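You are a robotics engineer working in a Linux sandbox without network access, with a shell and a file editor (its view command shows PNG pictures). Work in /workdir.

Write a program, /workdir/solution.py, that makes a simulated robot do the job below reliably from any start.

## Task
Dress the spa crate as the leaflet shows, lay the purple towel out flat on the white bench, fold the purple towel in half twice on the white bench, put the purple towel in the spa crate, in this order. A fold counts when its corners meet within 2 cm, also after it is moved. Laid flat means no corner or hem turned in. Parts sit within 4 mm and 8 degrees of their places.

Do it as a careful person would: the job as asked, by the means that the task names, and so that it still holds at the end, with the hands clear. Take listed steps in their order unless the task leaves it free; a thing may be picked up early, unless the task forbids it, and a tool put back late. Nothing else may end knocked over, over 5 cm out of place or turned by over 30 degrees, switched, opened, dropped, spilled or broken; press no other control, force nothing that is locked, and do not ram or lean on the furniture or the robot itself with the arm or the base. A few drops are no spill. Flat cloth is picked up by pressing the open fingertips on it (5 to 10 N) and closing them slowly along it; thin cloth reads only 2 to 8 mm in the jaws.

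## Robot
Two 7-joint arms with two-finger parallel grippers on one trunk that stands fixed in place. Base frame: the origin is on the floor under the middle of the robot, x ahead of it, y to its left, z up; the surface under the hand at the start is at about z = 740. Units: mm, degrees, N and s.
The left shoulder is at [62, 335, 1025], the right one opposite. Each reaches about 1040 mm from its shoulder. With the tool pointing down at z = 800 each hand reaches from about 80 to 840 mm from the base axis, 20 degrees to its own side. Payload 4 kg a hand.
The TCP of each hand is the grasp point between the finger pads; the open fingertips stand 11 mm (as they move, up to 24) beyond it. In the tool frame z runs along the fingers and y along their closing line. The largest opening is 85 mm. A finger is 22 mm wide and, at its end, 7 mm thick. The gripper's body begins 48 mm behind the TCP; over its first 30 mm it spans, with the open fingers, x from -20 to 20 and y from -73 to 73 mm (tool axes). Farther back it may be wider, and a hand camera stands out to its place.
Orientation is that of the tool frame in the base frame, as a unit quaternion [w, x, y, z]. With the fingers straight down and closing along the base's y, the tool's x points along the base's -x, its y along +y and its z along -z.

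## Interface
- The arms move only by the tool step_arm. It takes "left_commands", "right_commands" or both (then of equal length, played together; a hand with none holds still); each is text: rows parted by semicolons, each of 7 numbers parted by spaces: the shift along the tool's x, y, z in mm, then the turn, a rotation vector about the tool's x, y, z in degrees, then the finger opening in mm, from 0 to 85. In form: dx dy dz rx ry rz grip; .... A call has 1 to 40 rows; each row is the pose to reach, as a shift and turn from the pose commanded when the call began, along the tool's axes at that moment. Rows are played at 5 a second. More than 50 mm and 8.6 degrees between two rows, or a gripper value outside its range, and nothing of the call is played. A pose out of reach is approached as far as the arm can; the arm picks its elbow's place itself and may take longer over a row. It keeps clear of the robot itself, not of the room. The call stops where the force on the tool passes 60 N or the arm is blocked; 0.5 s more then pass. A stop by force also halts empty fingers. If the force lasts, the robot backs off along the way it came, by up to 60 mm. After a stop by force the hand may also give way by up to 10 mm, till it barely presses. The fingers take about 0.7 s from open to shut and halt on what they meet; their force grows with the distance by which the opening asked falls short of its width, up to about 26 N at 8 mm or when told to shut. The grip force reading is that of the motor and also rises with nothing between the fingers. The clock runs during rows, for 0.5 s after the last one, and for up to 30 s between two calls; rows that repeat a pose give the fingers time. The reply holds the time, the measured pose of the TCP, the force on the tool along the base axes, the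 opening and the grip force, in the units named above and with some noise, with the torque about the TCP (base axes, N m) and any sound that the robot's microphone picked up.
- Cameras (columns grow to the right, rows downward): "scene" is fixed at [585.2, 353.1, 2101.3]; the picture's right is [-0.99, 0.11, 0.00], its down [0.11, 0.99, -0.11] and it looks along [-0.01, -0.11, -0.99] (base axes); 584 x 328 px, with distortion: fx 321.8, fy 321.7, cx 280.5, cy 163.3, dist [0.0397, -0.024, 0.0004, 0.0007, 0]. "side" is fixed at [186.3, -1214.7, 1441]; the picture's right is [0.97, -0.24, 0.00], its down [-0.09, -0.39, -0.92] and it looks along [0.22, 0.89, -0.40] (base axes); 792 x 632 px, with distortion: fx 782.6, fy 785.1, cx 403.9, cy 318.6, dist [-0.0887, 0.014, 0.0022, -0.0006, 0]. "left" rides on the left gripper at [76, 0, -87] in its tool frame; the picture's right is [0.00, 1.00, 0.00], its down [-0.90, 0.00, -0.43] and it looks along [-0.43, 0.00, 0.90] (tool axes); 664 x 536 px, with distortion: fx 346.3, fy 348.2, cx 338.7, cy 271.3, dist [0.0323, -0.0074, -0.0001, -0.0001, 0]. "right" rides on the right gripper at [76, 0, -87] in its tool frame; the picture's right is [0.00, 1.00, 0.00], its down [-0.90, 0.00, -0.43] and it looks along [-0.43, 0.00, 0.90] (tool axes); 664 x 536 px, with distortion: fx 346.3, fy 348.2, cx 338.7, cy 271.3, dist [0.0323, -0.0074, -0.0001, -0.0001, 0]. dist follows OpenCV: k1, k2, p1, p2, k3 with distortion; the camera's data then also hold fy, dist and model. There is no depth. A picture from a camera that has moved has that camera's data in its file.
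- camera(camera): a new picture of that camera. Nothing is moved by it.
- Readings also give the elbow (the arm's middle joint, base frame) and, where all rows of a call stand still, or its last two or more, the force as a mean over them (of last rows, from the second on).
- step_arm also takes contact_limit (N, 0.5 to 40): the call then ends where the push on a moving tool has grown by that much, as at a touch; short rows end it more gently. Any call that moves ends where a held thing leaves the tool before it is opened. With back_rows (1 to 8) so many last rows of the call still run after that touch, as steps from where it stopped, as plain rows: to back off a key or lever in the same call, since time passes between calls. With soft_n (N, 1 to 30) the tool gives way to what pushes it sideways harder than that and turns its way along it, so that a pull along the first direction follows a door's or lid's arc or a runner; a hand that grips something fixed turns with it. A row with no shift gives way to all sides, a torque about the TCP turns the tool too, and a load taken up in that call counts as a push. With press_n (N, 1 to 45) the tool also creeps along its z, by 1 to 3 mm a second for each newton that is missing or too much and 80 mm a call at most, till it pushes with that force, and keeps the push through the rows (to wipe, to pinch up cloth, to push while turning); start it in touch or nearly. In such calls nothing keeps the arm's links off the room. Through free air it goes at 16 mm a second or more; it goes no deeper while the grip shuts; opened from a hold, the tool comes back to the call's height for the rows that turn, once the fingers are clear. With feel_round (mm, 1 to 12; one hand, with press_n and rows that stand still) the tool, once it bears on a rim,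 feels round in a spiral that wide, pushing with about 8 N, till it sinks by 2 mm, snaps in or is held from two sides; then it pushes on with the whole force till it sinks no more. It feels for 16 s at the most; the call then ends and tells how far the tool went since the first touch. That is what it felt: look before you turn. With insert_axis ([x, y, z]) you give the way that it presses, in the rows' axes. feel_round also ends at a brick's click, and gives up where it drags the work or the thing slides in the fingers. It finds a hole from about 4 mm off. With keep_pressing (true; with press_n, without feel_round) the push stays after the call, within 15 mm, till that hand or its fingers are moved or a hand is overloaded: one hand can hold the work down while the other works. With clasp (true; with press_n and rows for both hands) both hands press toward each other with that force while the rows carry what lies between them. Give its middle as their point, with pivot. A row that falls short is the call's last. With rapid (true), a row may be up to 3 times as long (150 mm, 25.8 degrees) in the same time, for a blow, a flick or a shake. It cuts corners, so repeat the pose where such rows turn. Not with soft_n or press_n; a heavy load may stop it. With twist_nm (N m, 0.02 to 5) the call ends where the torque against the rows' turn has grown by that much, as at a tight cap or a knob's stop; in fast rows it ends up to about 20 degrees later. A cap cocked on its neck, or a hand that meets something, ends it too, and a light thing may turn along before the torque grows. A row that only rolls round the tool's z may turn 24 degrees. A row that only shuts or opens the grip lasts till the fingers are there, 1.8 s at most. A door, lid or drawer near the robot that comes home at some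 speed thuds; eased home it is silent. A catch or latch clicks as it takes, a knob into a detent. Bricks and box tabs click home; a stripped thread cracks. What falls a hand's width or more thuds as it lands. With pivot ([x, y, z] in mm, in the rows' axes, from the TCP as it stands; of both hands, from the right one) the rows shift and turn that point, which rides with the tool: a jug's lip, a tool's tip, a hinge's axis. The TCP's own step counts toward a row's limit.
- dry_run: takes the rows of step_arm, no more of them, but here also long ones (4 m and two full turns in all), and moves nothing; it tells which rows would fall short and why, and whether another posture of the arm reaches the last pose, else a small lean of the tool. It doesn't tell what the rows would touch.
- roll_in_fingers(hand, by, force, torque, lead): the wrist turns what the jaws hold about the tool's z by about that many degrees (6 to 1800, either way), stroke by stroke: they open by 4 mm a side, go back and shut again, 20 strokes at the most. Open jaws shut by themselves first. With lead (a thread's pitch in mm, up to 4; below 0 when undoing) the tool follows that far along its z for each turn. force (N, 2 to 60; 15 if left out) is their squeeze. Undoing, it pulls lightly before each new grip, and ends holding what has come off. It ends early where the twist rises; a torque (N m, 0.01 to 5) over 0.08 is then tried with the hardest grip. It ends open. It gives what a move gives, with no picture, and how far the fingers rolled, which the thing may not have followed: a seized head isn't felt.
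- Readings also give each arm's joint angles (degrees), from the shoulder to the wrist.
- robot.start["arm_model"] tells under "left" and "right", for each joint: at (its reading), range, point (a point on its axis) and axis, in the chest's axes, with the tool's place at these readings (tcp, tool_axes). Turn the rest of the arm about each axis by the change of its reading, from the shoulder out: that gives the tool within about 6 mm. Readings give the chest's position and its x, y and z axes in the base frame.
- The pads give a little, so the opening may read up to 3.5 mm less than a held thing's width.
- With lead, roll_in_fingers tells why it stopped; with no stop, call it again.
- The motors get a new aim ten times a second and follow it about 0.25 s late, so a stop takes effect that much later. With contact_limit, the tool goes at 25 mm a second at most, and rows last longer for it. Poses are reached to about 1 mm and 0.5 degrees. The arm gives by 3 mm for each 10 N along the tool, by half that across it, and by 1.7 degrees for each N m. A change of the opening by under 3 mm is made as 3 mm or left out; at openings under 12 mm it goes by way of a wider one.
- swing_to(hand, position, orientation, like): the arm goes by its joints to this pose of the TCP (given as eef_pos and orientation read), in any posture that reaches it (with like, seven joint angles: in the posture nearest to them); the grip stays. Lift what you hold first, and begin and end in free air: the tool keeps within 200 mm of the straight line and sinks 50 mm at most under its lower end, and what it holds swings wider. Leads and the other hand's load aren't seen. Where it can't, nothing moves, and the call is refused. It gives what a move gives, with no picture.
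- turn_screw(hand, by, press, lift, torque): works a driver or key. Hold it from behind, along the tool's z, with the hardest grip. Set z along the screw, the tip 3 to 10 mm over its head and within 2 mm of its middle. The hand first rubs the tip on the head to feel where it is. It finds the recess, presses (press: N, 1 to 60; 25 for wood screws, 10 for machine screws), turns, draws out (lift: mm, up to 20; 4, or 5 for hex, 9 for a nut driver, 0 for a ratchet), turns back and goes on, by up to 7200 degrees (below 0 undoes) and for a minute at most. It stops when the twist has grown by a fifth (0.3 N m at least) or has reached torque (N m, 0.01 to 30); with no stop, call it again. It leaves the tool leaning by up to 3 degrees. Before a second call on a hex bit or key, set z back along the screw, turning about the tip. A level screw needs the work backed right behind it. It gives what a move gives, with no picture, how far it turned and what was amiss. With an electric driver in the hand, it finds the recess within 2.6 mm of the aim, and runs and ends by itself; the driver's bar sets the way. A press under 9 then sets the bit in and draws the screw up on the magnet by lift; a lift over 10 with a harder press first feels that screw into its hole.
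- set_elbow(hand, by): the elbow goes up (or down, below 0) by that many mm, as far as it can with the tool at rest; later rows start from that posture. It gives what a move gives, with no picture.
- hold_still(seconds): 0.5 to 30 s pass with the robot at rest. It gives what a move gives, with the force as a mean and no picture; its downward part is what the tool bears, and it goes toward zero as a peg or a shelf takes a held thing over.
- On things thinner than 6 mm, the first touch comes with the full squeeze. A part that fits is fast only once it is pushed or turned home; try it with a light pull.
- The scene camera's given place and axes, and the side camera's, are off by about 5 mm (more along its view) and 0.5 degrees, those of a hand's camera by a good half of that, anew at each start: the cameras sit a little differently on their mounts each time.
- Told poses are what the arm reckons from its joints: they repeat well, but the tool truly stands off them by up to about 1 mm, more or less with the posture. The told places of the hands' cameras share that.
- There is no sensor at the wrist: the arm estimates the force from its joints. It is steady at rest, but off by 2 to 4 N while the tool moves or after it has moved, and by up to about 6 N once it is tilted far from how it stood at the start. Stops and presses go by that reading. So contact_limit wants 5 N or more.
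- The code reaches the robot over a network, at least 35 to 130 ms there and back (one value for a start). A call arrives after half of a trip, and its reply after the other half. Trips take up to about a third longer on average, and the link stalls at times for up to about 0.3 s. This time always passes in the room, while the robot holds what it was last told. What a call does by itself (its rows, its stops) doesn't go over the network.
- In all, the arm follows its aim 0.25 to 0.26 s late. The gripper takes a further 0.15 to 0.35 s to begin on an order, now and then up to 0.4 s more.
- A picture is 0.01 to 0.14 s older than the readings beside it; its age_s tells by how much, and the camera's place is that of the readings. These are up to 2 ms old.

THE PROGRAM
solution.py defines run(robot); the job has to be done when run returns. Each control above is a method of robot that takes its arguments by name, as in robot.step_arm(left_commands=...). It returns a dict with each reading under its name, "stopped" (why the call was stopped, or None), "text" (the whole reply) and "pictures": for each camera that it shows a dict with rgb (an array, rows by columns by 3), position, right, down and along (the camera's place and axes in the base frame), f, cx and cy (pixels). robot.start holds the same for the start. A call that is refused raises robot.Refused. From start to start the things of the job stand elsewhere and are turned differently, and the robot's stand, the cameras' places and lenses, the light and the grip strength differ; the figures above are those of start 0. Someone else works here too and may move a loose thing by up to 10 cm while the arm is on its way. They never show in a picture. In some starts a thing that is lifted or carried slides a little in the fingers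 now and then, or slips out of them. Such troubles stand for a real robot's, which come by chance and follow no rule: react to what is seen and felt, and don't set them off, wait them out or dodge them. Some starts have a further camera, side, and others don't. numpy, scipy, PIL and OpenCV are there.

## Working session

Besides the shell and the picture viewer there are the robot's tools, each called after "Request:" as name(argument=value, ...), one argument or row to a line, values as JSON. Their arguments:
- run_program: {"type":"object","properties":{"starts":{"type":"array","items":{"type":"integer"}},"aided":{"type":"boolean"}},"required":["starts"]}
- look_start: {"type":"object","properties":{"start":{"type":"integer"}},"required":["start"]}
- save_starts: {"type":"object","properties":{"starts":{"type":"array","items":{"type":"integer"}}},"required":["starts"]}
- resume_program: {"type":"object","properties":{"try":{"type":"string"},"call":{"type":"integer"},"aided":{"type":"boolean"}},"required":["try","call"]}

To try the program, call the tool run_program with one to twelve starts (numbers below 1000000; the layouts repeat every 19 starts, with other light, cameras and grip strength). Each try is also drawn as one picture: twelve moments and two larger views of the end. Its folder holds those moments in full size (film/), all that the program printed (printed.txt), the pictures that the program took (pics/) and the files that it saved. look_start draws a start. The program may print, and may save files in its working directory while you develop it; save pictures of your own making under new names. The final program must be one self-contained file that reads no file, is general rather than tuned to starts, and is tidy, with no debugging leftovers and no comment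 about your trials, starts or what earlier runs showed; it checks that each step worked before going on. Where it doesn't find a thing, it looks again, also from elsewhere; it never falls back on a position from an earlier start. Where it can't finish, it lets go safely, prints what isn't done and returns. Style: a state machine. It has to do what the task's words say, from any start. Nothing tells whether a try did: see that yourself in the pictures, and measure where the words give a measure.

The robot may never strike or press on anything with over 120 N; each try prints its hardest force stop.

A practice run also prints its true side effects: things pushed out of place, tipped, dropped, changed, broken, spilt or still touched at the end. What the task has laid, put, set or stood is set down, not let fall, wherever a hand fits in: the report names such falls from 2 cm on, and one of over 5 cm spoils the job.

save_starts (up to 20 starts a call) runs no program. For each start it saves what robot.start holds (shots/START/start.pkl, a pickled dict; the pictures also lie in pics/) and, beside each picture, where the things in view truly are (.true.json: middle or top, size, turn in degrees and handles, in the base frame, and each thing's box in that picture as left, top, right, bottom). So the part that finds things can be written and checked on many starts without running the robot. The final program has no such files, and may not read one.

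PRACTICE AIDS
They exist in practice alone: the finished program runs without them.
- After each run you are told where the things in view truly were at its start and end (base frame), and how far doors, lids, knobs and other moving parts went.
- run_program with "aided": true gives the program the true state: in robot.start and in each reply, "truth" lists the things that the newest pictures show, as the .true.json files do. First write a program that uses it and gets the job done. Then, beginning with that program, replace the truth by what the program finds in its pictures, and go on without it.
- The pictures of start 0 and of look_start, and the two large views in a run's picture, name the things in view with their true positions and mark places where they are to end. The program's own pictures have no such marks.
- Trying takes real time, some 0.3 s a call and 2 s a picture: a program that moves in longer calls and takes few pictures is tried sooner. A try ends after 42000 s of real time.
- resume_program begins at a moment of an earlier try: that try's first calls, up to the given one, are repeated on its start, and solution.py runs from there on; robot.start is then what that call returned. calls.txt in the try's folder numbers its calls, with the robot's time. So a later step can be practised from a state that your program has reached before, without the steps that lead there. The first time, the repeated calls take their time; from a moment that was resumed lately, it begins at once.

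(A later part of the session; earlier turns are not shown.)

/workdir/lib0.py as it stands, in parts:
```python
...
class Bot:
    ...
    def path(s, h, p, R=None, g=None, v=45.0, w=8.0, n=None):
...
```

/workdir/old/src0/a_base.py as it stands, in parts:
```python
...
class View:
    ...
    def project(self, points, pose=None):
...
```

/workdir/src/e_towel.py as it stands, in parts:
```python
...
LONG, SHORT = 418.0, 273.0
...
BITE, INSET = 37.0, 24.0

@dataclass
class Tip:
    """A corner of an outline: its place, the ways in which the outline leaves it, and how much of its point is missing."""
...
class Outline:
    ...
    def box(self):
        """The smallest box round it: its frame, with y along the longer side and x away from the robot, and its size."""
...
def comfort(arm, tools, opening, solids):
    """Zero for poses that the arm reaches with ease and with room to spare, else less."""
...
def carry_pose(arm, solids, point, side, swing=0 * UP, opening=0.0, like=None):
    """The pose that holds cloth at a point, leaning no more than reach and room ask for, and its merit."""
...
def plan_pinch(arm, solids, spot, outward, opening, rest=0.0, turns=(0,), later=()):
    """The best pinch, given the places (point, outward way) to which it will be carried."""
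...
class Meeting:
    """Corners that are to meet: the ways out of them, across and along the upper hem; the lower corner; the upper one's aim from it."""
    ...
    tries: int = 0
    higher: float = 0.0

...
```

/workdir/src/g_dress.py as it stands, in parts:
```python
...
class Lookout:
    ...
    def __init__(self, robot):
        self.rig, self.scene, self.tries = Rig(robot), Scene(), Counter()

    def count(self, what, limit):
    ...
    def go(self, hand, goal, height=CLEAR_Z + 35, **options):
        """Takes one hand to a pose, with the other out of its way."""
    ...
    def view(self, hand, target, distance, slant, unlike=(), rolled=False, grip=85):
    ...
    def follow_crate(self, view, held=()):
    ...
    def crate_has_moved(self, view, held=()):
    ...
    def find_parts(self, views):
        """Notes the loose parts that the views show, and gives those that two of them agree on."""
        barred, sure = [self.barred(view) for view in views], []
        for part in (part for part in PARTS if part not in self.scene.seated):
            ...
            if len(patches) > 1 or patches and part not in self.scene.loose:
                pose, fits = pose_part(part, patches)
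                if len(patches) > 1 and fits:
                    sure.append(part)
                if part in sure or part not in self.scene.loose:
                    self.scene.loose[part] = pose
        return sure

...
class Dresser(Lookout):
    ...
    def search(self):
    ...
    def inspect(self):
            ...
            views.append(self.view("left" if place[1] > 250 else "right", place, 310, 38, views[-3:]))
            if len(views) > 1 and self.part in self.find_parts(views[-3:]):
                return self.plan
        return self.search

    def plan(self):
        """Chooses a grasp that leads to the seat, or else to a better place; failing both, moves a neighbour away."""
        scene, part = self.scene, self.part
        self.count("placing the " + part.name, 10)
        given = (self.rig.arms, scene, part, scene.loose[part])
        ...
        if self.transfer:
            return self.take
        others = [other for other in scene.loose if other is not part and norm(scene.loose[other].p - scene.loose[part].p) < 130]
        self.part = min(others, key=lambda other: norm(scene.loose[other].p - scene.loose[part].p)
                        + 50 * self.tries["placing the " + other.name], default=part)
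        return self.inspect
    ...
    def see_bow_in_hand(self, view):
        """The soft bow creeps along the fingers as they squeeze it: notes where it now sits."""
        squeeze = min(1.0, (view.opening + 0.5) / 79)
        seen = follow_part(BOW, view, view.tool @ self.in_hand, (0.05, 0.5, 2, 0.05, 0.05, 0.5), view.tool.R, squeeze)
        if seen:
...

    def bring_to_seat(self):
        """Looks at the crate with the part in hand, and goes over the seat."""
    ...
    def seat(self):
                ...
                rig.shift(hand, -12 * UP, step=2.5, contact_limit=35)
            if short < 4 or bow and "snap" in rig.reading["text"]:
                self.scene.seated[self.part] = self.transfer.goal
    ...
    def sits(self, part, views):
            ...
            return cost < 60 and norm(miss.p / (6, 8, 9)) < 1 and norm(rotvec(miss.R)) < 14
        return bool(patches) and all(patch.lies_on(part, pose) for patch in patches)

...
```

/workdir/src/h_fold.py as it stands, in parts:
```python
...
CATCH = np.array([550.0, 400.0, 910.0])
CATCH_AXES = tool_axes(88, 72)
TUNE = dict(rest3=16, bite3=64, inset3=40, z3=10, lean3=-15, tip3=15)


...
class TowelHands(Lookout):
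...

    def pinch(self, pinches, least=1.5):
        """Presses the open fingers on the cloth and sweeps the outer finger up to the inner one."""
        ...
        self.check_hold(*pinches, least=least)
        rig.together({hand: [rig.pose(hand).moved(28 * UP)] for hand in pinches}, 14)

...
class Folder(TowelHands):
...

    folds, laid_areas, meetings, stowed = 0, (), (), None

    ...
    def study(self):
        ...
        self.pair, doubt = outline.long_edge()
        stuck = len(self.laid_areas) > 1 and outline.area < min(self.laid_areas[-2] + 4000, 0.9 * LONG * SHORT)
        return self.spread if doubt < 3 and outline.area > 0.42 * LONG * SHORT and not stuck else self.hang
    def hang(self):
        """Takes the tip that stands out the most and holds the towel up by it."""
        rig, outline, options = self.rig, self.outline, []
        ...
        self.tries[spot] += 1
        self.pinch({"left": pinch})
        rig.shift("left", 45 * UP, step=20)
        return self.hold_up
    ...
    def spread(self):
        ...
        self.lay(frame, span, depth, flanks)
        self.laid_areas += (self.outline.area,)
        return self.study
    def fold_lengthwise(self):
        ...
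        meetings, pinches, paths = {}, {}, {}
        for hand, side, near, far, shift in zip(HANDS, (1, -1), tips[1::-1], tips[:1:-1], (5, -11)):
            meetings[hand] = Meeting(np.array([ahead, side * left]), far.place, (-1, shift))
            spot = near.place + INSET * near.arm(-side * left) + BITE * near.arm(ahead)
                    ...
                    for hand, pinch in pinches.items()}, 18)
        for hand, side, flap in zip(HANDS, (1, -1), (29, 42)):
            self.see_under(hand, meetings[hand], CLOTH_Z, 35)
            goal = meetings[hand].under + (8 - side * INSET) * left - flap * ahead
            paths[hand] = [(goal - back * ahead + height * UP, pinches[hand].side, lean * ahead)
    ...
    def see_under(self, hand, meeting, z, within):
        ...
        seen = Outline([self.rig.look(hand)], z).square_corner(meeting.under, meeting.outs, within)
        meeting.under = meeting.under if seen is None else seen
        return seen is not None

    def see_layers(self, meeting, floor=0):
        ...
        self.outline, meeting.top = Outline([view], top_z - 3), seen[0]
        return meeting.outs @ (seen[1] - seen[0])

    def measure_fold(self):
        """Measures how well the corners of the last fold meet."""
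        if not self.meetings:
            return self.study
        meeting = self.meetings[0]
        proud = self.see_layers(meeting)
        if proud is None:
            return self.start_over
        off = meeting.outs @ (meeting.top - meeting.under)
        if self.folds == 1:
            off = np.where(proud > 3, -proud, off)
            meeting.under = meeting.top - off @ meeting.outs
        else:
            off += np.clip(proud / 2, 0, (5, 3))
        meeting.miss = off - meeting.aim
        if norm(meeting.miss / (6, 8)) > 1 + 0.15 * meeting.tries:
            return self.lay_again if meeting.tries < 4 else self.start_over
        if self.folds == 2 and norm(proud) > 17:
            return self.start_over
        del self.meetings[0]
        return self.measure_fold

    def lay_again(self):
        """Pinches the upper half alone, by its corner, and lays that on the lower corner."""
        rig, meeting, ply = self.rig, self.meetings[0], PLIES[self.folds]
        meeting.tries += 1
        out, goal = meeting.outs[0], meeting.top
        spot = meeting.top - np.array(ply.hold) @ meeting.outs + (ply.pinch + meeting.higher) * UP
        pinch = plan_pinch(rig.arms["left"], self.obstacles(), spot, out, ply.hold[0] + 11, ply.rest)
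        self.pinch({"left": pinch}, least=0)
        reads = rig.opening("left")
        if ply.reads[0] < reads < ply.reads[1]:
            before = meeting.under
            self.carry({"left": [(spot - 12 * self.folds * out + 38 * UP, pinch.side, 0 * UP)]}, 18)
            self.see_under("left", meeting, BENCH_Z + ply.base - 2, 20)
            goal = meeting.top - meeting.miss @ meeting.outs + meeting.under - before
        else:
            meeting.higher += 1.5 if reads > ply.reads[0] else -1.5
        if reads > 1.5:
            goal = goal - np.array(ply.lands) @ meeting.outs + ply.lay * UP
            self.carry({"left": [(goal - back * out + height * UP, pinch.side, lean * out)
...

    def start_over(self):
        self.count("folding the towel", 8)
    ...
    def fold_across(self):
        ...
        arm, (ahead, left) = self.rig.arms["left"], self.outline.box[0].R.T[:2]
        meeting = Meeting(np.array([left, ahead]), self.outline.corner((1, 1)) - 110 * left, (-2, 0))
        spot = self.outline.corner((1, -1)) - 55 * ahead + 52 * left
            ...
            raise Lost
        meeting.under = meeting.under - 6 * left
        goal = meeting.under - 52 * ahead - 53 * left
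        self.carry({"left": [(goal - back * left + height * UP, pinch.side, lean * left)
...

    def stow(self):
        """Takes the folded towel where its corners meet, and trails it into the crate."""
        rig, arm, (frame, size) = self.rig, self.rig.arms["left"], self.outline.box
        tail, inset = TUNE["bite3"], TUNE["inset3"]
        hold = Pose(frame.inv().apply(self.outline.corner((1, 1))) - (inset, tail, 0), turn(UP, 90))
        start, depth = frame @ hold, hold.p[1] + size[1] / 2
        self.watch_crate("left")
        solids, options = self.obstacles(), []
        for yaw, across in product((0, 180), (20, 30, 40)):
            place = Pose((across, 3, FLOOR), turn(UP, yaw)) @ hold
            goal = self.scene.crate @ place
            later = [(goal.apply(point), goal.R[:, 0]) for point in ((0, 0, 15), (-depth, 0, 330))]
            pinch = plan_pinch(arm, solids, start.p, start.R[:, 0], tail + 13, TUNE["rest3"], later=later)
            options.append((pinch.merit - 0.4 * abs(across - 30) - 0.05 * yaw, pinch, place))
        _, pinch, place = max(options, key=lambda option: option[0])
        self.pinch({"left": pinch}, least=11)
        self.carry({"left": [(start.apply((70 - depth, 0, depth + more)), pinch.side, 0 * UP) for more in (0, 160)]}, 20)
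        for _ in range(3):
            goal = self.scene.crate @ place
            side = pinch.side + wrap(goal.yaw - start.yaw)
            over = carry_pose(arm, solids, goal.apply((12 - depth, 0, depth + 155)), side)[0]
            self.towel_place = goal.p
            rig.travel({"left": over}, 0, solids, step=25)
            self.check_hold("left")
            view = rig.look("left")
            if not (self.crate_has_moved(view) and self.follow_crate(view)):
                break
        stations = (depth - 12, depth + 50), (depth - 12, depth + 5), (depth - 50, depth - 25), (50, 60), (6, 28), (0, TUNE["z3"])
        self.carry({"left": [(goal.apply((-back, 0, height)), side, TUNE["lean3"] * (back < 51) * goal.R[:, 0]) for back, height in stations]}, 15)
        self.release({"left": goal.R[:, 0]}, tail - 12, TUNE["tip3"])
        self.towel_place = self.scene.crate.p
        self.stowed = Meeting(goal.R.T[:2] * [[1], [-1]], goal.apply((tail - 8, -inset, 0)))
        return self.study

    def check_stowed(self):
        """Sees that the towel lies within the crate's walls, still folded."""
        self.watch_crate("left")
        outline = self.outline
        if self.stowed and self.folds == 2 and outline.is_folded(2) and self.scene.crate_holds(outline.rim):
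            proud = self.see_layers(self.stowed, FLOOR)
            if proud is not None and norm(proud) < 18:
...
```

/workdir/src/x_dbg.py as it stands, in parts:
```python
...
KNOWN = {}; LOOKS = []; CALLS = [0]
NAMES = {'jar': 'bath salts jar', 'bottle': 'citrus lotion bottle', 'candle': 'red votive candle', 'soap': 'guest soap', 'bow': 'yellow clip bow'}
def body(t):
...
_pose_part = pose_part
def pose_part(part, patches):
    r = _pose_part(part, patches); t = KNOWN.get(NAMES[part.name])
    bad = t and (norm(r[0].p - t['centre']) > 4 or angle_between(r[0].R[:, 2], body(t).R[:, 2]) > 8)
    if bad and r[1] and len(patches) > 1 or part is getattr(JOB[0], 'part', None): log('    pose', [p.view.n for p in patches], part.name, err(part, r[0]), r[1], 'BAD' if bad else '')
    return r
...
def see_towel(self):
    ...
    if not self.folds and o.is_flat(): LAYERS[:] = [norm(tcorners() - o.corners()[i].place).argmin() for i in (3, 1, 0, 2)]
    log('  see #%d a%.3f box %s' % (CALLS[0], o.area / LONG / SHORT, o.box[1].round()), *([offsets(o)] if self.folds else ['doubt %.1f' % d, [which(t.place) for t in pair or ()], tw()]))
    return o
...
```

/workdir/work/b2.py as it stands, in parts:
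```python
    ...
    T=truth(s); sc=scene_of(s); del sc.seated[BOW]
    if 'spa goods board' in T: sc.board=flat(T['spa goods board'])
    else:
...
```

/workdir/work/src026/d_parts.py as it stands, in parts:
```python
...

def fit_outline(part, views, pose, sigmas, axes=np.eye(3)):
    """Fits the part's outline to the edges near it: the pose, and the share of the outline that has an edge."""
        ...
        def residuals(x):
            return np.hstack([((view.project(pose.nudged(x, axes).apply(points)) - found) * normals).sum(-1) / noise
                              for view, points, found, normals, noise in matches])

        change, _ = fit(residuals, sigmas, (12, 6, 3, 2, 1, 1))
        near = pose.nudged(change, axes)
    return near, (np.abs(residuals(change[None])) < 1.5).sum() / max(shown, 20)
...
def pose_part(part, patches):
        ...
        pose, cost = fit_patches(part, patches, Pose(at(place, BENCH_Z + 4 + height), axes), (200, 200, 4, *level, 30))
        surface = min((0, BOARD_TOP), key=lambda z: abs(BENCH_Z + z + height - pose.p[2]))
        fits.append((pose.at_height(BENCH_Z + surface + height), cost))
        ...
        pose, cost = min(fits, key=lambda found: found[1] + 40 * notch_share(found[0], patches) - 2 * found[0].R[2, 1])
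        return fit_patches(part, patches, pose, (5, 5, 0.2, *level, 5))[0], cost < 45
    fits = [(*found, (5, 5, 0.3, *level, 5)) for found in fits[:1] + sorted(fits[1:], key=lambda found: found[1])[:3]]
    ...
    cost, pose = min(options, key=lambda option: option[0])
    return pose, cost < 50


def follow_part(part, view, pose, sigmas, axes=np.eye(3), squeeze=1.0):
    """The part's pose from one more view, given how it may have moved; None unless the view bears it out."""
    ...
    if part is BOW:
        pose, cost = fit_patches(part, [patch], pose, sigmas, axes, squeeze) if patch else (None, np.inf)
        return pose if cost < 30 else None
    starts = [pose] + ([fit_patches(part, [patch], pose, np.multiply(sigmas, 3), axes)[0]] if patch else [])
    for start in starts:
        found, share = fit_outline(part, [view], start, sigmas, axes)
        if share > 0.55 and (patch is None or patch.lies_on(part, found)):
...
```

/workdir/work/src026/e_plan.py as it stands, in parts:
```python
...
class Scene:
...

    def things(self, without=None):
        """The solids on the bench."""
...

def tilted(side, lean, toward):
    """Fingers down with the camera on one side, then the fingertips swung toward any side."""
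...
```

View /workdir/work/a.png

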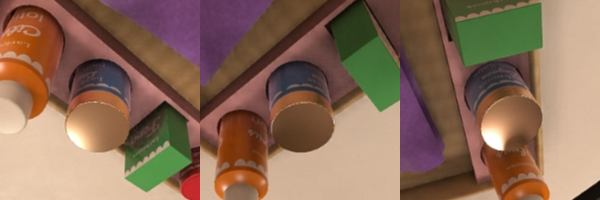

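```bash
cd /workdir && cat > work/t6.py <<'E'
import sys; sys.path.insert(0,'tools')
from common import *
for run,lo,hi in (('027_start31',430,436),('027_start23',0,0)):
  if not lo:
    import re; t=open(f'runs/{run}/log.txt').read(); lo=int(re.findall(r'check_job #(\d+)',t)[0]); hi=lo+5
  for n in [k for k in looks(run) if lo<k<=hi]:
    v=look(run,n); B=body(v.truth['bath salts jar']); C=flat(v.truth['spa crate']); out=[]
    for d in ((0,0,0),(0,9,0),(12,0,0),(60,0,0),(-50,0,0)):
        P=B.moved(C.R@d); f,s=fit_outline(JAR,[v],P,(1.5,1.5,0.5,0.5,0.5,0.1)); out.append('%.2f/%.1f'%(s,norm(f.p-P.p)))
    print(run,n,out)
E
python work/t6.py; sed -n 5,14p src/b_view.py; grep -n "^FLOOR\|^BOARD_TOP\|INSERT_TOP.*=\|CRATE_HALF.*=" src/*.py | head -4
```

```text
027_start31 432 ['0.67/0.7', '0.27/5.4', '0.29/3.1', '0.10/1.2', '0.17/1.8']
027_start31 434 ['0.71/1.4', '0.44/5.7', '0.31/4.2', '0.19/5.3', '0.08/2.2']
027_start31 436 ['0.62/1.0', '0.44/3.2', '0.27/2.8', '0.19/4.2', '0.21/2.7']
027_start23 385 ['0.69/2.8', '0.65/6.5', '0.44/3.7', '0.15/0.7', '0.17/4.0']
027_start23 387 ['0.67/2.1', '0.46/2.5', '0.29/2.8', '0.17/1.4', '0.19/1.7']
COLOURS = {
    "purple": lambda red, blue: (blue > 0.27) & (red > 0) & (red < blue),
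    "pink": lambda red, blue: (red > 0.14) & (red < 0.6) & (blue > -0.08) & (blue < 0.22),
    "wood": lambda red, blue: (red > 0.08) & (red < 0.6) & (blue < -0.2) & (blue > -0.62),
    "teak": lambda red, blue: (red > 0.185) & (red < 0.6) & (blue < -0.17) & (blue > -0.62),
    "white": lambda red, blue: np.hypot(red, blue) < 0.12,
    "yellow": lambda red, blue: ndimage.binary_dilation((blue < -0.6) & (red > -0.1) & (red < 0.33), iterations=10,
                                                        mask=(blue < -0.27) & (red > -0.1) & (red < -0.36 * blue)),
    "orange": lambda red, blue: (blue < -0.62) & (red > 0.38),
    "red": lambda red, blue: (red > 0.85) & (blue > -0.3) & (blue < 0.6),
src/c_crate.py:6:CRATE_HALF, WALL, RIM, FLOOR = np.array([135.0, 131.0]), 6.0, 36.0, 5.0
src/c_crate.py:7:INSERT_EDGE, INSERT_TOP, POCKET_X, POCKET_FLOOR = -68.0, 27.0, -99.0, 8.0
src/c_crate.py:8:BOARD_TOP = 8.0
```

```bash
cd /workdir && python - <<'E'
import re
def sub(f,a,b,n=1):
    s=open(f).read(); assert s.count(a)>=1,(f,a); open(f,'w').write(s.replace(a,b) if n==0 else s.replace(a,b,n))
d='src/d_parts.py'
sub(d,'''def pose_part(part, patches):
    """The resting pose that explains the patches and the outline best, and whether it explains them well."""''','''def pose_part(part, patches, surfaces):
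    """The resting pose that explains the patches and the outline best, and the doubt about it (below 1: little)."""''')
sub(d,"min((0, BOARD_TOP), key","min(surfaces(pose.p), key")
sub(d,"(5, 5, 0.2, *level, 5))[0], cost < 45","(5, 5, 0.2, *level, 5))[0], cost / 45")
sub(d,"    return pose, cost < 50","    return pose, cost / 50")
sub(d,"return pose if cost < 30 else None","return pose if cost < (30 if squeeze == 1 else 60) else None")
p='src/e_plan.py'
sub(p,'''    def things(self, without=None):''','''    def surfaces(self, place):
        """The heights over the bench on which a part may rest there."""
        return (FLOOR, POCKET_FLOOR, INSERT_TOP) if self.crate_holds(place) else (0, BOARD_TOP)

    def things(self, without=None):''')
sub(p,'''def tilted(side, lean, toward):''','''def way_out(scene, part):
    """The way in which a lying part gets clear of what hems it in."""
    pose, ways = scene.loose[part], heading(np.arange(0.0, 360, 15))
    flat = pose.apply(part.hull) * [1, 1, 0] + pose.p[2] * UP
    points = flat + ways[:, None, None] * np.array([12, 24, 36, 48])[:, None, None]
    crowding = sum(np.exp(-solid.distance(points).min(-1) / 20).sum(-1) for solid in scene.things(part))
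    return ways[np.argmin(crowding - ways @ (at((540, 0), 0) - pose.p) / 500)]


def tilted(side, lean, toward):''')
g='src/g_dress.py'
sub(g,'''        """Notes the loose parts that the views show, and gives those that two of them agree on."""
        barred, sure = [self.barred(view) for view in views], []''','''        """Notes the loose parts that the views show; gives the doubt about each that two of them show."""
        barred, doubts = [self.barred(view) for view in views], {}''')
sub(g,'''                pose, fits = pose_part(part, patches)
                if len(patches) > 1 and fits:
                    sure.append(part)
                if part in sure or part not in self.scene.loose:
                    self.scene.loose[part] = pose
        return sure''','''                pose, doubt = pose_part(part, patches, self.scene.surfaces)
                if len(patches) > 1:
                    doubts[part] = doubt
                if doubt < (5 if part is self.part else 1) or part not in self.scene.loose:
                    self.scene.loose[part] = pose
        return doubts''')
sub(g,"self.rig, self.scene, self.tries = Rig(robot), Scene(), Counter()","self.rig, self.scene, self.tries, self.part = Rig(robot), Scene(), Counter(), None")
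sub(g,'''            if len(views) > 1 and self.part in self.find_parts(views[-3:]):
                return self.plan
        return self.search
''','''            doubt = self.find_parts(views[-3:]).get(self.part, np.inf) if len(views) > 1 else np.inf
            if doubt < 1:
                return self.plan
        return self.nudge if doubt < 5 and self.lies() else self.search

    def lies(self):
        return abs(self.scene.loose[self.part].R[2, 2]) < 0.7

    def nudge(self):
        """Presses the shut fingertips on a part that lies badly, and draws it into the open."""
        self.count("freeing the " + self.part.name, 6)
        rig, pose, shift = self.rig, self.scene.loose[self.part], 45 * way_out(self.scene, self.part)
        top, solids, options = at(pose.p, pose.apply(self.part.hull)[:, 2].max()), self.scene.solids(self.part), []
        for hand, side in product(HANDS, np.arange(0.0, 360, 30)):
            tool, merit = carry_pose(rig.arms[hand], solids, top, side)
            options.append((merit + comfort(rig.arms[hand], tool.moved(shift), 0, solids), hand, tool))
        _, hand, tool = max(options, key=lambda option: option[0])
        if self.go(hand, tool.moved(40 * UP), grip=0):
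            if rig.move(hand, tool.moved(-12 * UP), step=4, contact_limit=6):
                rig.shift(hand, shift, step=8, press_n=6)
                self.scene.loose[self.part] = pose.moved(shift)
            rig.move(hand, rig.pose(hand).at_height(CLEAR_Z + 35), step=20)
        return self.inspect
''')
sub(g,'''failing both, moves a neighbour away."""''','''failing both, makes room first."""''')
sub(g,'self.count("placing the " + part.name, 10)','self.count("placing the " + part.name, 14)')
sub(g,'''            return self.take
        others =''','''            return self.take
        if self.lies():
            return self.nudge
        others =''')
sub(g,'''            if short < 4 or bow and "snap" in rig.reading["text"]:''','''            if short < (4 if bow else 9) or bow and "snap" in rig.reading["text"]:''')
sub(g,'''        return bool(patches) and all(patch.lies_on(part, pose) for patch in patches)''','''        if patches:
            return all(patch.lies_on(part, pose) for patch in patches)
        seen, share = fit_outline(part, views, pose, (1.5, 1.5, 0.5, 0.5, 0.5, 0.1))
        return part is not BOW and share > 0.55 and norm(seen.p - pose.p) < 4''')
sub(g,'''        squeeze = min(1.0, (view.opening + 0.5) / 79)
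''','''        squeeze, self.in_hand = min(0.999, (view.opening + 0.5) / 79), self.in_hand.moved(-2 * UP)
''')
x='src/x_dbg.py'
sub(x,'''def pose_part(part, patches):
    r = _pose_part(part, patches)''','''def pose_part(part, patches, s):
    r = _pose_part(part, patches, s)''')
sub(x,"if bad and r[1] and len(patches) > 1 or","if bad and r[1] < 1 and len(patches) > 1 or")
sub(x,"err(part, r[0]), r[1], 'BAD'","err(part, r[0]), '%.1f' % r[1], 'BAD'")
E
cat > work/t6.py <<'E'
import sys; sys.path.insert(0,'tools')
from common import *
for run,ns,part,nm in (('027_start19',(241,243,246),BOW,'yellow clip bow'),('027_start19',(257,259,261),BOW,'yellow clip bow'),('027_start20',(165,167),SOAP,'guest soap'),('027_start26',(227,229),BOW,'yellow clip bow')):
    vs=[look(run,n) for n in ns]; T=vs[-1].truth; sc=Scene(); sc.crate=flat(T['spa crate']); sc.board=flat(T['spa goods board']); sc.leaflet=None
    sc.seated={p:p.seat() for p in PARTS[:PARTS.index(part)]}
    B=body(T[nm]); ps=[Patch.near(v,part,B) for v in vs]; pose,d=pose_part(part,[p for p in ps if p],sc.surfaces); sc.loose[part]=pose
    print(run,'doubt %.1f'%d,pose.p-B.p,'in crate',sc.crate.inv().apply(B.p),'way(crate)',sc.crate.R.T@way_out(sc,part),'board',sc.board.inv().apply(B.p),sc.board.R.T@way_out(sc,part),'top',pose.apply(part.hull)[:,2].max(),B.apply(part.hull)[:,2].max())
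E
python work/t6.py
```

```text
027_start19 doubt 1.6 [-1.54 -1.62 -5.91] in crate [ 113.24 -150.83   27.  ] way(crate) [-0.34 -0.94  0.  ] board [-476.15 -100.46   27.  ] [-0.07  1.    0.  ] top 782.2045779645614 795.9010921052177
027_start19 doubt 1.5 [-2.31 -3.85 -4.87] in crate [ 113.24 -150.83   27.  ] way(crate) [-0.57 -0.82  0.  ] board [-476.15 -100.46   27.  ] [0.19 0.98 0.  ] top 782.7123761915084 795.9010921052177
027_start20 doubt 0.5 [-0.41  2.04 -0.55] in crate [-180.3   119.17   13.  ] way(crate) [-0.64  0.77  0.  ] board [ -66.72 -164.05   13.  ] [ 0.75 -0.66  0.  ] top 765.5263521090775 766.0
027_start26 doubt 0.4 [-2.6  -1.13 -3.88] in crate [ 91.66 371.62  17.  ] way(crate) [ 0.99 -0.16  0.  ] board [  28.92 -145.82   17.  ] [-0.36 -0.93  0.  ] top 774.182538442361 772.4565385229465
```

```bash
cd /workdir && python - <<'E'
def sub(f,a,b):
    s=open(f).read(); assert s.count(a)==1,(f,a); open(f,'w').write(s.replace(a,b))
d='src/d_parts.py'; g='src/g_dress.py'
sub(d,'''def follow_part(part, view, pose, sigmas, axes=np.eye(3), squeeze=1.0):''','''def follow_part(part, view, pose, sigmas):''')
sub(d,'''fit_patches(part, [patch], pose, sigmas, axes, squeeze) if patch else (None, np.inf)
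        return pose if cost < (30 if squeeze == 1 else 60) else None''','''fit_patches(part, [patch], pose, sigmas) if patch else (None, np.inf)
        return pose if cost < 30 else None''')
sub(d,"np.multiply(sigmas, 3), axes)[0]]","np.multiply(sigmas, 3))[0]]")
sub(d,"fit_outline(part, [view], start, sigmas, axes)","fit_outline(part, [view], start, sigmas)")
sub(d,"def fit_outline(part, views, pose, sigmas, axes=np.eye(3)):","def fit_outline(part, views, pose, sigmas):")
sub(d,"view.project(pose.nudged(x, axes).apply(points))","view.project(pose.nudged(x).apply(points))")
sub(d,'''(12, 6, 3, 2, 1, 1))
        near = pose.nudged(change, axes)''','''(12, 6, 3, 2, 1, 1))
        near = pose.nudged(change)''')
s=open(g).read(); a=s.index('        squeeze, self.in_hand = min(0.999'); b=s.index('    def bring_to_seat')
s=s[:a]+'''        self.in_hand = self.in_hand.moved(-2 * UP)
        pose, squeeze = view.tool @ self.in_hand, min(1.0, (view.opening + 0.5) / 79)
        patch = Patch.near(view, BOW, pose)
        if patch:
            seen, cost = fit_patches(BOW, [patch], pose, (0.05, 0.5, 2, 0.05, 0.05, 0.5), view.tool.R, squeeze)
            if cost < 60:
                self.in_hand = Pose((view.tool.inv() @ seen).p * [1, 0, 1], self.in_hand.R)

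'''+s[b:]
open(g,'w').write(s)
open('src/x_dbg.py','a').write('''_sb = Dresser.see_bow_in_hand
def see_bow_in_hand(self, view):
    a = view.tool @ self.in_hand; _sb(self, view); log('    inhand #%d' % view.n, err(BOW, a), '->', err(BOW, view.tool @ self.in_hand))
Dresser.see_bow_in_hand = see_bow_in_hand
''')
E
grep -n "def nudged" -A5 src/a_base.py
for f in runs/02[67]_start*/log.txt; do echo -n "${f:5:-8} "; awk '/^fold_lengthwise/{printf "| "; on=1} on&&/pinch/&&!p{ match($0,/lean [-0-9]+/); printf "%s ", $0 ~ /r \[/ ? "" : "" } on&&/layers.*f1 try0/{printf "%s ", $6} /^fold_across|^start_over/{on=0}' $f; echo; done | grep "|"
```

```text
94:    def nudged(self, change, axes=np.eye(3)):
95-        """Shifted and turned about its own place by six numbers (mm, degrees) along the given axes."""
96-        return Pose(self.p + change[..., :3] @ axes.T, from_rotvec(change[..., 3:6] @ axes.T) @ self.R)
97-
98-    @property
99-    def yaw(self):
026_start1 |  
026_start11 |  
026_start14 |  
026_start17 |  
026_start18 |  
026_start3 |  
026_start4 |  
026_start5 |  
026_start6 |  
026_start7 |  
026_start8 |  
026_start9 |  
027_start21 |  +11,-9 -8,+7     |  +8,-14     
027_start22 |  -18,-10    -10,+1  |  -9,-1   
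027_start23 |  +13,-29   -1,-1  
027_start29 |  -19,-12  -9,+4  |  +3,-9  +2,+5  
027_start31 |  +5,-18  -2,+6 
027_start32 |  +7,-6  +13,-2     |  -8,-7  +3,-2   
027_start33 |  -8,-12  -9,-1    
027_start34 |  +1,-14 
027_start35 |  +5,-19    +4,+3     
```

```bash
cd /workdir && python - <<'E'
import glob,re,numpy as np
R={1:[],2:[]}; U=[]
P=r'([-+]\d+),([-+]\d+)'
for f in sorted(glob.glob('runs/027_start*/log.txt')):
    st=''
    for l in open(f):
        if not l.startswith(' '): st=l.split()[0]
        m=re.search(r'layers.* f(\d) try(\d).*undererr %s toperr %s proud %s true %s'%(P,P,P,P),l)
        if m: R[int(m[1])].append([int(x) for x in m.groups()[1:]])
        if 'under #' in l: U.append((st[:6],l.split()[2],l.split()[3][0],*l.split()[4:6]))
np.set_printoptions(precision=1,linewidth=200,suppress=True)
for k,v in R.items():
    v=np.array(v,float); q=lambda a:np.percentile(a,[10,50,90],axis=0).T.round().astype(int).tolist()
    print(k,len(v),'toperr',q(v[:,3:5]))
    for ax in (0,1):
        a=v[:,7+ax]; b=v[:,5+ax]
        print('  ax',ax,'proud when true==0',sorted(b[a==0].astype(int).tolist()),'| err when >0',sorted((b-a)[a>0].astype(int).tolist()))
for key in (('fold_l','l'),('fold_l','r'),('lay_ag','l'),('fold_a','l')): print(key,' '.join(u[2]+'/'.join(u[3:]) for u in U if u[:2]==key))
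E
```

```text
Traceback (most recent call last):
  File "<stdin>", line 7, in <module>
IndexError: list index out of range
```

```bash
cd /workdir && cat > work/st1.py <<'E'
import glob,re,sys,numpy as np
R={1:[],2:[]}; U=[]
P=r'([-+]\d+),([-+]\d+)'
for f in sorted(glob.glob('runs/%s_start*/log.txt'%sys.argv[1])):
    st=''
    for l in open(f):
        if l.strip() and not l.startswith(' '): st=l.split()[0]
        m=re.search(r'layers.* f(\d) try(\d).*undererr %s toperr %s proud %s true %s'%(P,P,P,P),l)
        if m: R[int(m[1])].append([int(x) for x in m.groups()[1:]])
        if 'under #' in l: U.append((st[:6],l.split()[2],l.split()[3][0],*l.split()[4:6]))
for k,v in R.items():
    v=np.array(v,float); q=lambda a:np.percentile(a,[10,50,90],axis=0).T.round().astype(int).tolist()
    print(k,len(v),'toperr',q(v[:,3:5]))
    for ax in (0,1):
        a=v[:,7+ax]; b=v[:,5+ax]; J=lambda z:' '.join(map(str,sorted(z.astype(int))))
        print('  ax',ax,'proud when true==0:',J(b[a==0]),'| err when >0:',J((b-a)[a>0]))
for key in (('fold_l','l'),('fold_l','r'),('lay_ag','l'),('fold_a','l')): print(key,' '.join(u[2]+'/'.join(u[3:]) for u in U if u[:2]==key))
E
python work/st1.py 027
```

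```text
1 62 toperr [[-3, -1, 3], [-1, 0, 5]]
  ax 0 proud when true==0: -2 -2 -1 -1 -1 -1 -1 0 0 0 0 0 0 0 0 1 1 1 1 1 1 1 2 2 2 2 2 3 4 5 37 | err when >0: -56 -15 -4 -3 -2 -2 -1 0 0 1 1 1 1 2 2 2 2 2 2 3 3 3 4 4 4 5 5 5 5 16 20
  ax 1 proud when true==0: -1 0 0 1 1 1 1 1 2 2 2 2 2 2 2 2 3 3 3 3 3 4 4 5 5 | err when >0: -11 -5 -2 -1 -1 -1 -1 -1 -1 -1 -1 0 0 0 0 0 0 1 1 1 1 1 1 1 1 1 1 1 1 1 2 2 2 2 2 4 4
2 23 toperr [[-3, -1, 3], [0, 3, 7]]
  ax 0 proud when true==0: 1 | err when >0: -1 -1 0 0 0 0 1 1 2 2 2 3 3 3 3 4 4 4 5 5 6 6
  ax 1 proud when true==0: 0 0 0 1 1 1 1 2 2 2 3 | err when >0: -3 -2 -1 -1 -1 0 0 1 1 1 2 2
('fold_l', 'l') T+3,+4 T+3,+2 T+2,+1 T+2,-2 T+4,+3 T+4,-0 T+2,-2 T+4,+5 T+4,+3 T+2,+3 T+5,+2 T+3,+1 T+4,+0
('fold_l', 'r') F+1,+2 F+4,+5 T+3,+1 T+2,-1 T+1,+2 T+5,+1 T+3,+1 F+6,+0 T+1,+4 T+1,+1 F+5,+3 F+9,+2 F+1,+3
('lay_ag', 'l') T+2,+4 T+1,+4 T+1,+5 T+4,+0 T+4,-2 T+5,-2 T+1,+2 T+5,+1 F+1,-6 T+2,+5 T+5,+7/-1,+9 T+5,+9/-0,+11 T+4,-2 T+1,+0 F+16,-1 T-1,+0 F+3,+2 F+3,-1 F+3,+4 T+2,+1 T+0,+1 T+1,+1 F-4,+3 T+1,+3 T+2,+2 T+3,+2 F F-7,+9 T-0,+3 F-7,+6
('fold_a', 'l') T+6,+4/+10,-1 T+6,+4/+1,+6 T+5,+2/+8,+1 T+9,-0/+4,+2 T+8,+2/+15,+1 T-8,+46/-1,+0
```

```bash
cd /workdir && cat > work/st2.py <<'E'
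import glob,re,sys
for f in sorted(glob.glob('runs/%s_start*/log.txt'%sys.argv[1])):
    out=[]; rd=''
    for l in open(f):
        m=re.search(r'layers.* f1 try(\d) TRUE (\S+)',l)
        if 'pinch' in l: rd=l.strip().rsplit('[',1)[1][:-1]
        if m: out.append(('  ' if m[1]=='0' else '>%s>'%rd)+m[2])
    if out: print(f[14:-8],''.join(out))
E
python work/st2.py 027
```

```text
21   +11,-9  -8,+7>2.8>+1,+5>4.4>-9,+7>4.8>-14,+7>7.2>-11,+12  +8,-14>7.2>-14,-9>6.4>-10,-1>7.6>-5,-1>0.0>-17,-2
22   -18,-10>3.1>+2,-8>3.9>-5,-7>3.6>-0,-7  -10,+1>3.1>-5,+5  -9,-1>6.0>-26,+2
23   +13,-29>3.5>+2,-1>3.1>+3,-9  -1,-1>3.9>+0,+7
29   -19,-12>3.5>+0,-11  -9,+4>3.5>+2,+4  +3,-9>3.2>+17,-12  +2,+5
31   +5,-18>4.8>+1,-8  -2,+6
32   +7,-6>4.8>+6,-11  +13,-2>8.0>+14,+1>4.4>-21,+9>5.3>-11,+5>4.8>+12,-1  -8,-7>2.7>+5,-11  +3,-2>4.4>-3,+8>4.4>+1,+9
33   -8,-12>4.3>+3,-7  -9,-1>4.9>-13,+7>8.1>-42,+8>8.1>-54,+12
34   +1,-14
35   +5,-19>7.5>+5,-13>7.5>+6,-11>4.7>-7,-15  +4,+3>4.4>-23,+8>4.4>+12,-2>4.7>-25,+10>7.3>-15,+14
```

```bash
cd /workdir && cp -r src work/src027 && python - <<'E'
def sub(f,a,b):
    s=open(f).read(); assert s.count(a)==1,(f,a); open(f,'w').write(s.replace(a,b))
def cut(f,a,b,new):
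    s=open(f).read(); i=s.index(a); j=s.index(b,i); open(f,'w').write(s[:i]+new+s[j:])
h='src/h_fold.py'; t='src/e_towel.py'
sub(h,'''        """Takes the tip that stands out the most and holds the towel up by it."""''','''        """Takes the tip that stands out the most; of a towel that may be doubled, the top layer alone."""''')
sub(h,'''        self.pinch({"left": pinch})
        rig.shift("left", 45 * UP, step=20)''','''        layers = int(LONG * SHORT / outline.area + 0.5) if self.laid_areas is not None else 1
        for height in (20, 14, 8, 0)[-layers:]:
            self.pinch({"left": replace(pinch, spot=pinch.spot + height * UP)}, least=0)
            if rig.opening("left") > 1.5:
                break
        rig.shift("left", 45 * UP, step=20)''')
sub(h,"folds, laid_areas, meetings, stowed = 0, (), (), None","folds, laid_areas, meetings, stowed = 0, None, (), None")
sub(h,"stuck = len(self.laid_areas) > 1 and","stuck = len(self.laid_areas or ()) > 1 and")
sub(h,"self.laid_areas += (self.outline.area,)","self.laid_areas = (*(self.laid_areas or ()), self.outline.area)")
sub(h,"tips[:1:-1], (5, -11)):","tips[:1:-1], (2, -9)):")
sub(h,"zip(HANDS, (1, -1), (29, 42)):","zip(HANDS, (1, -1), (27, 43)):")
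sub(h,"(8 - side * INSET) * left","(6 - side * (INSET - 2)) * left")
sub(h,'''        meeting.under = meeting.under if seen is None else seen
''','''        meeting.under = meeting.under if seen is None else seen - HEM_BULGE @ meeting.outs
''')
sub(h,"Meeting(np.array([ahead, side * left]), far.place, (-1, shift))","Meeting(np.array([ahead, side * left]), far.place - HEM_BULGE[0] * ahead, (-1, shift))")
sub(h,"CATCH_AXES = tool_axes(88, 72)\n","CATCH_AXES = tool_axes(88, 72)\nHEM_BULGE = np.array([4.0, 2.0])\n")
sub(h,"return meeting.outs @ (seen[1] - seen[0])","return meeting.outs @ (seen[1] - seen[0]) - 1.5")
cut(h,"    def measure_fold(self):","    def start_over(self):",'''    def measure_fold(self):
        """Measures how well the corners of the last fold meet."""
        if not self.meetings:
            return self.study
        meeting = self.meetings[0]
        proud = self.see_layers(meeting)
        if proud is None:
            return self.start_over
        off = meeting.outs @ (meeting.top - meeting.under)
        if self.folds == 2:
            if norm(np.maximum(proud, off)) > 16:
                return self.start_over
        else:
            off = np.where(proud > 3, -proud, np.maximum(off, -2))
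            meeting.under, meeting.miss = meeting.top - off @ meeting.outs, off - meeting.aim
            if norm(meeting.miss / (10, 9)) > 1 + 0.1 * meeting.tries or norm(off) > 16:
                return self.lay_again if meeting.tries < 5 else self.start_over
        del self.meetings[0]
        return self.measure_fold

    def lay_again(self):
        """Pinches the upper half alone, by its corner, and lays that on the lower corner."""
        rig, meeting = self.rig, self.meetings[0]
        meeting.tries += 1
        out, before = meeting.outs[0], meeting.under
        spot = meeting.top - np.array([BITE, INSET]) @ meeting.outs + meeting.height * UP
        pinch = plan_pinch(rig.arms["left"], self.obstacles(), spot, out, BITE + 11)
        self.pinch({"left": pinch}, least=0, lift=0)
        if 1.5 < rig.opening("left") < 5.8:
            self.carry({"left": [(spot - back * out + height * UP, pinch.side, 0 * UP) for back, height in ((4, 20), (14, 38))]}, 14)
            self.see_under("left", meeting, BENCH_Z + 4, 20)
            goal = meeting.top - (meeting.miss + (27, 20)) @ meeting.outs + meeting.under - before + 6 * UP
            self.carry({"left": [(goal - back * out + height * UP, pinch.side, lean * out)
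                                 for back, height, lean in ((8, 28, 7), (0, 11, 12), (0, 0, 12))]}, 18)
        else:
            meeting.height += 1.5 if rig.opening("left") > 1.5 else -1.5
        self.release({"left": out}, BITE + 9)
        return self.measure_fold

''')
sub(h,"def pinch(self, pinches, least=1.5):","def pinch(self, pinches, least=1.5, lift=28):")
sub(h,"        rig.together({hand: [rig.pose(hand).moved(28 * UP)] for hand in pinches}, 14)","        if lift:\n            rig.together({hand: [rig.pose(hand).moved(lift * UP)] for hand in pinches}, 14)")
sub(h,'''        meeting.under = meeting.under - 6 * left
        goal = meeting.under - 52 * ahead - 53 * left''','''        meeting.under = meeting.under - 2 * left - ahead
        goal = meeting.under - 49 * ahead - 55 * left''')
sub(h,"self.outline.corner((1, 1)) - 110 * left, (-2, 0))","self.outline.corner((1, 1)) - 110 * left)")
cut(t,"@dataclass\nclass Ply:","@dataclass\nclass Meeting:","")
sub(t,"    higher: float = 0.0","    height: float = 8.5")
cut(h,"    def stow(self):","    def check_stowed(self):",'''    def stow(self):
        """Takes the folded towel where its corners meet, and trails it into the crate."""
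        rig, arm, (frame, size) = self.rig, self.rig.arms["left"], self.outline.box
        corner, axes = frame.inv().apply(self.outline.corner((1, 1))), turn(UP, 90 - TUNE["angle"])
        hold = Pose(corner - axes @ (TUNE["bite"], -TUNE["inset"], 0), axes)
        start, depth = frame @ hold, -hold.inv().apply(at(-size / 2, 0))[0]
        self.watch_crate("left")
        solids, options = self.obstacles(), []
        for yaw, across in product((0, 180), (20, 30, 40)):
            place = Pose((across, 3, FLOOR), turn(UP, yaw)) @ hold
            goal = self.scene.crate @ place
            later = [(goal.apply(point), goal.R[:, 0]) for point in ((0, 0, 15), (-depth, 0, depth + 170))]
            pinch = plan_pinch(arm, solids, start.p, start.R[:, 0], TUNE["bite"] + 13, TUNE["rest"], later=later)
            options.append((pinch.merit - 0.4 * abs(across - 30) - 0.05 * yaw, pinch, place))
        _, pinch, place = max(options, key=lambda option: option[0])
        self.pinch({"left": pinch}, least=11)
        self.carry({"left": [(start.apply((70 - depth, 0, depth + more)), pinch.side, 0 * UP) for more in (0, 160)]}, 20)
        for _ in range(3):
            goal = self.scene.crate @ place
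            side = pinch.side + wrap(goal.yaw - start.yaw)
            over = carry_pose(arm, solids, goal.apply((12 - depth, 0, depth + 155)), side)[0]
            self.towel_place = goal.p
            rig.travel({"left": over}, 0, solids, step=25)
            self.check_hold("left")
            view = rig.look("left")
            if not (self.crate_has_moved(view) and self.follow_crate(view)):
                break
        self.trail(goal, side, depth)
        self.towel_place, laid = self.scene.crate.p, goal @ hold.inv()
        self.stowed = Meeting(laid.R.T[1::-1], laid.apply(corner))
        return self.study

    def trail(self, goal, side, depth):
        stations = (depth - 12, depth + 50), (depth - 12, depth + 5), (depth - 50, depth - 25), (50, 60), (6, 28), (0, TUNE["z"])
        self.carry({"left": [(goal.apply((-back, 0, height)), side, TUNE["lean"] * (back < 51) * goal.R[:, 0]) for back, height in stations]}, 15)
        self.release({"left": goal.R[:, 0]}, TUNE["bite"] - 12, TUNE["tip"])

    def feel_height(self, point, way):
        """The height at which the shut fingertips meet the cloth over a point, with their long side across a way."""
        rig, options = self.rig, []
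        for flank in (90, -90):
            options.append(carry_pose(rig.arms["left"], self.obstacles(), point + 22 * UP, bearing(way) + flank))
        tool = max(options, key=lambda option: option[1])[0]
        rig.travel({"left": tool.moved(16 * UP)}, point[2] + 70, self.scene.solids(), 0)
        rig.move("left", tool.moved(-18 * UP), step=2.5, contact_limit=5)
        height = rig.pose("left").p[2] - tool.p[2] + 22
        rig.move("left", tool.moved(35 * UP), step=20)
        return height

''')
sub(h,'TUNE = dict(rest3=16, bite3=64, inset3=40, z3=10, lean3=-15, tip3=15)','TUNE = dict(angle=0, bite=64, inset=40, rest=16, z=10, lean=-15, tip=15)')
E
cat > exp.py <<'E'
VARS = [dict(angle=0, bite=64, inset=40, rest=16, z=10, lean=-15, tip=15),
        dict(angle=32, bite=58, inset=0, rest=16, z=11, lean=-8, tip=12),
        dict(angle=0, bite=64, inset=27, rest=16, z=14, lean=0, tip=8),
        dict(angle=0, bite=64, inset=55, rest=20, z=14, lean=-8, tip=15)]
def run(robot):
    job = Job(Spy(robot)); rig = job.rig; N = Counter(); rnd = np.random.default_rng(START)
    if START in (19, 20, 26):
        seat, bring = job.seat, job.bring_to_seat
        def miss():
            if job.part is BOW and N['bow'] < 2:
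                N['bow'] += 1; log('PROVOKE bow'); s = (-1) ** (N['bow'] + START); hand = job.transfer.hand
                rig.move(hand, job.seat_tool().at_height(job.carry_z)); rig.move(hand, job.seat_tool().moved(3 * UP + 11 * s * job.scene.crate.R[:, 1]), step=5, contact_limit=8)
                job.scene.seated[BOW] = job.transfer.goal; job.let_go(85); return job.check_part
            if job.part is (SOAP, CANDLE, JAR)[START % 3] and N['p'] < 1:
                N['p'] += 1; log('PROVOKE part'); hand = job.transfer.hand
                rig.move(hand, job.seat_tool().at_height(job.carry_z)); rig.move(hand, job.seat_tool().moved(30 * UP + 36 * job.scene.crate.R[:, 0]), step=5, contact_limit=8)
                return job.recover
            return seat()
        miss.__name__ = 'seat'; job.seat = miss; job.turn_to_towel = None
        drive(job, job.survey, 1500); dress_report(); log('END t=%.0f' % job.rig.robot.t); return
    K = [1, 4, 3, 5, 6, 8, 9, 12, 14].index(START); real = job.stow
    def probes(x, y, floor=0):
        k = tcorners()[LAYERS]; E = at((k @ x).max() * x + (k @ y).max() * y, 740 + floor); dg = unit(x + y); out = []
        ref = job.feel_height(E - 42 * x - 45 * y, y)
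        for name, way, base in (('y', y, E - 24 * x), ('d', dg, E)):
            d = rnd.uniform(6, 16) + 4 * (name == 'd'); p = base - (d - 7) * way; h = job.feel_height(p, way)
            out.append('%s %.1f margins %s' % (name, h - ref, ((k - p) @ way + 7).round().astype(int)))
        log('  PROBE ref %.1f' % ref, *out)
    def tune():
        TUNE.update(VARS[(K + N['s']) % 4]); log('VAR', (K + N['s']) % 4)
    def bench_stow():
        frame, size = job.outline.box; x, y = frame.R.T[:2]
        if N['s']: probes(x, y); rig.look('left'); log('  after probe', offsets(job.outline))
        tune(); N['s'] += 1
        corner, axes = frame.inv().apply(job.outline.corner((1, 1))), turn(UP, 90 - TUNE["angle"])
        hold = Pose(corner - axes @ (TUNE["bite"], -TUNE["inset"], 0), axes); start, depth = frame @ hold, -hold.inv().apply(at(-size / 2, 0))[0]
        p = plan_pinch(rig.arms['left'], job.obstacles(), start.p, start.R[:, 0], TUNE['bite'] + 13, TUNE['rest'])
        job.pinch({'left': p}, least=9)
        job.carry({'left': [(start.apply((70 - depth, 0, depth + m)), p.side, 0 * UP) for m in (0, 110)]}, 20)
        rig.look('scene'); k = tcorners()[LAYERS] - job.held_point('left'); log('  HELD', *['%.0f,%.0f,%.0f' % tuple(start.R.T @ c) for c in k])
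        job.trail(HOME[0] @ hold, p.side + wrap(HOME[0].yaw - frame.yaw), depth)
        return job.study
    HOME = []
    def stow():
        if not HOME or N['new']: HOME[:] = [job.outline.box[0]]; N['new'] = 0
        if rig.robot.t < 700: return bench_stow
        tune()
        return real()
    def done():
        job.watch_crate('left'); job.see_layers(job.stowed, FLOOR); y, x = job.stowed.outs; probes(x, y, FLOOR)
    over = job.start_over
    def start_over():
        N['new'] = 1; return over()
    job.stow, job.check_stowed, job.start_over = stow, done, start_over
    drive(job, towel_only(job), 800); log('END t=%.0f' % job.rig.robot.t, tw(), gaps())
E
./build.sh src/x_dbg.py exp.py && python tools/names.py | grep -v unused
```

```text
(no output)
```

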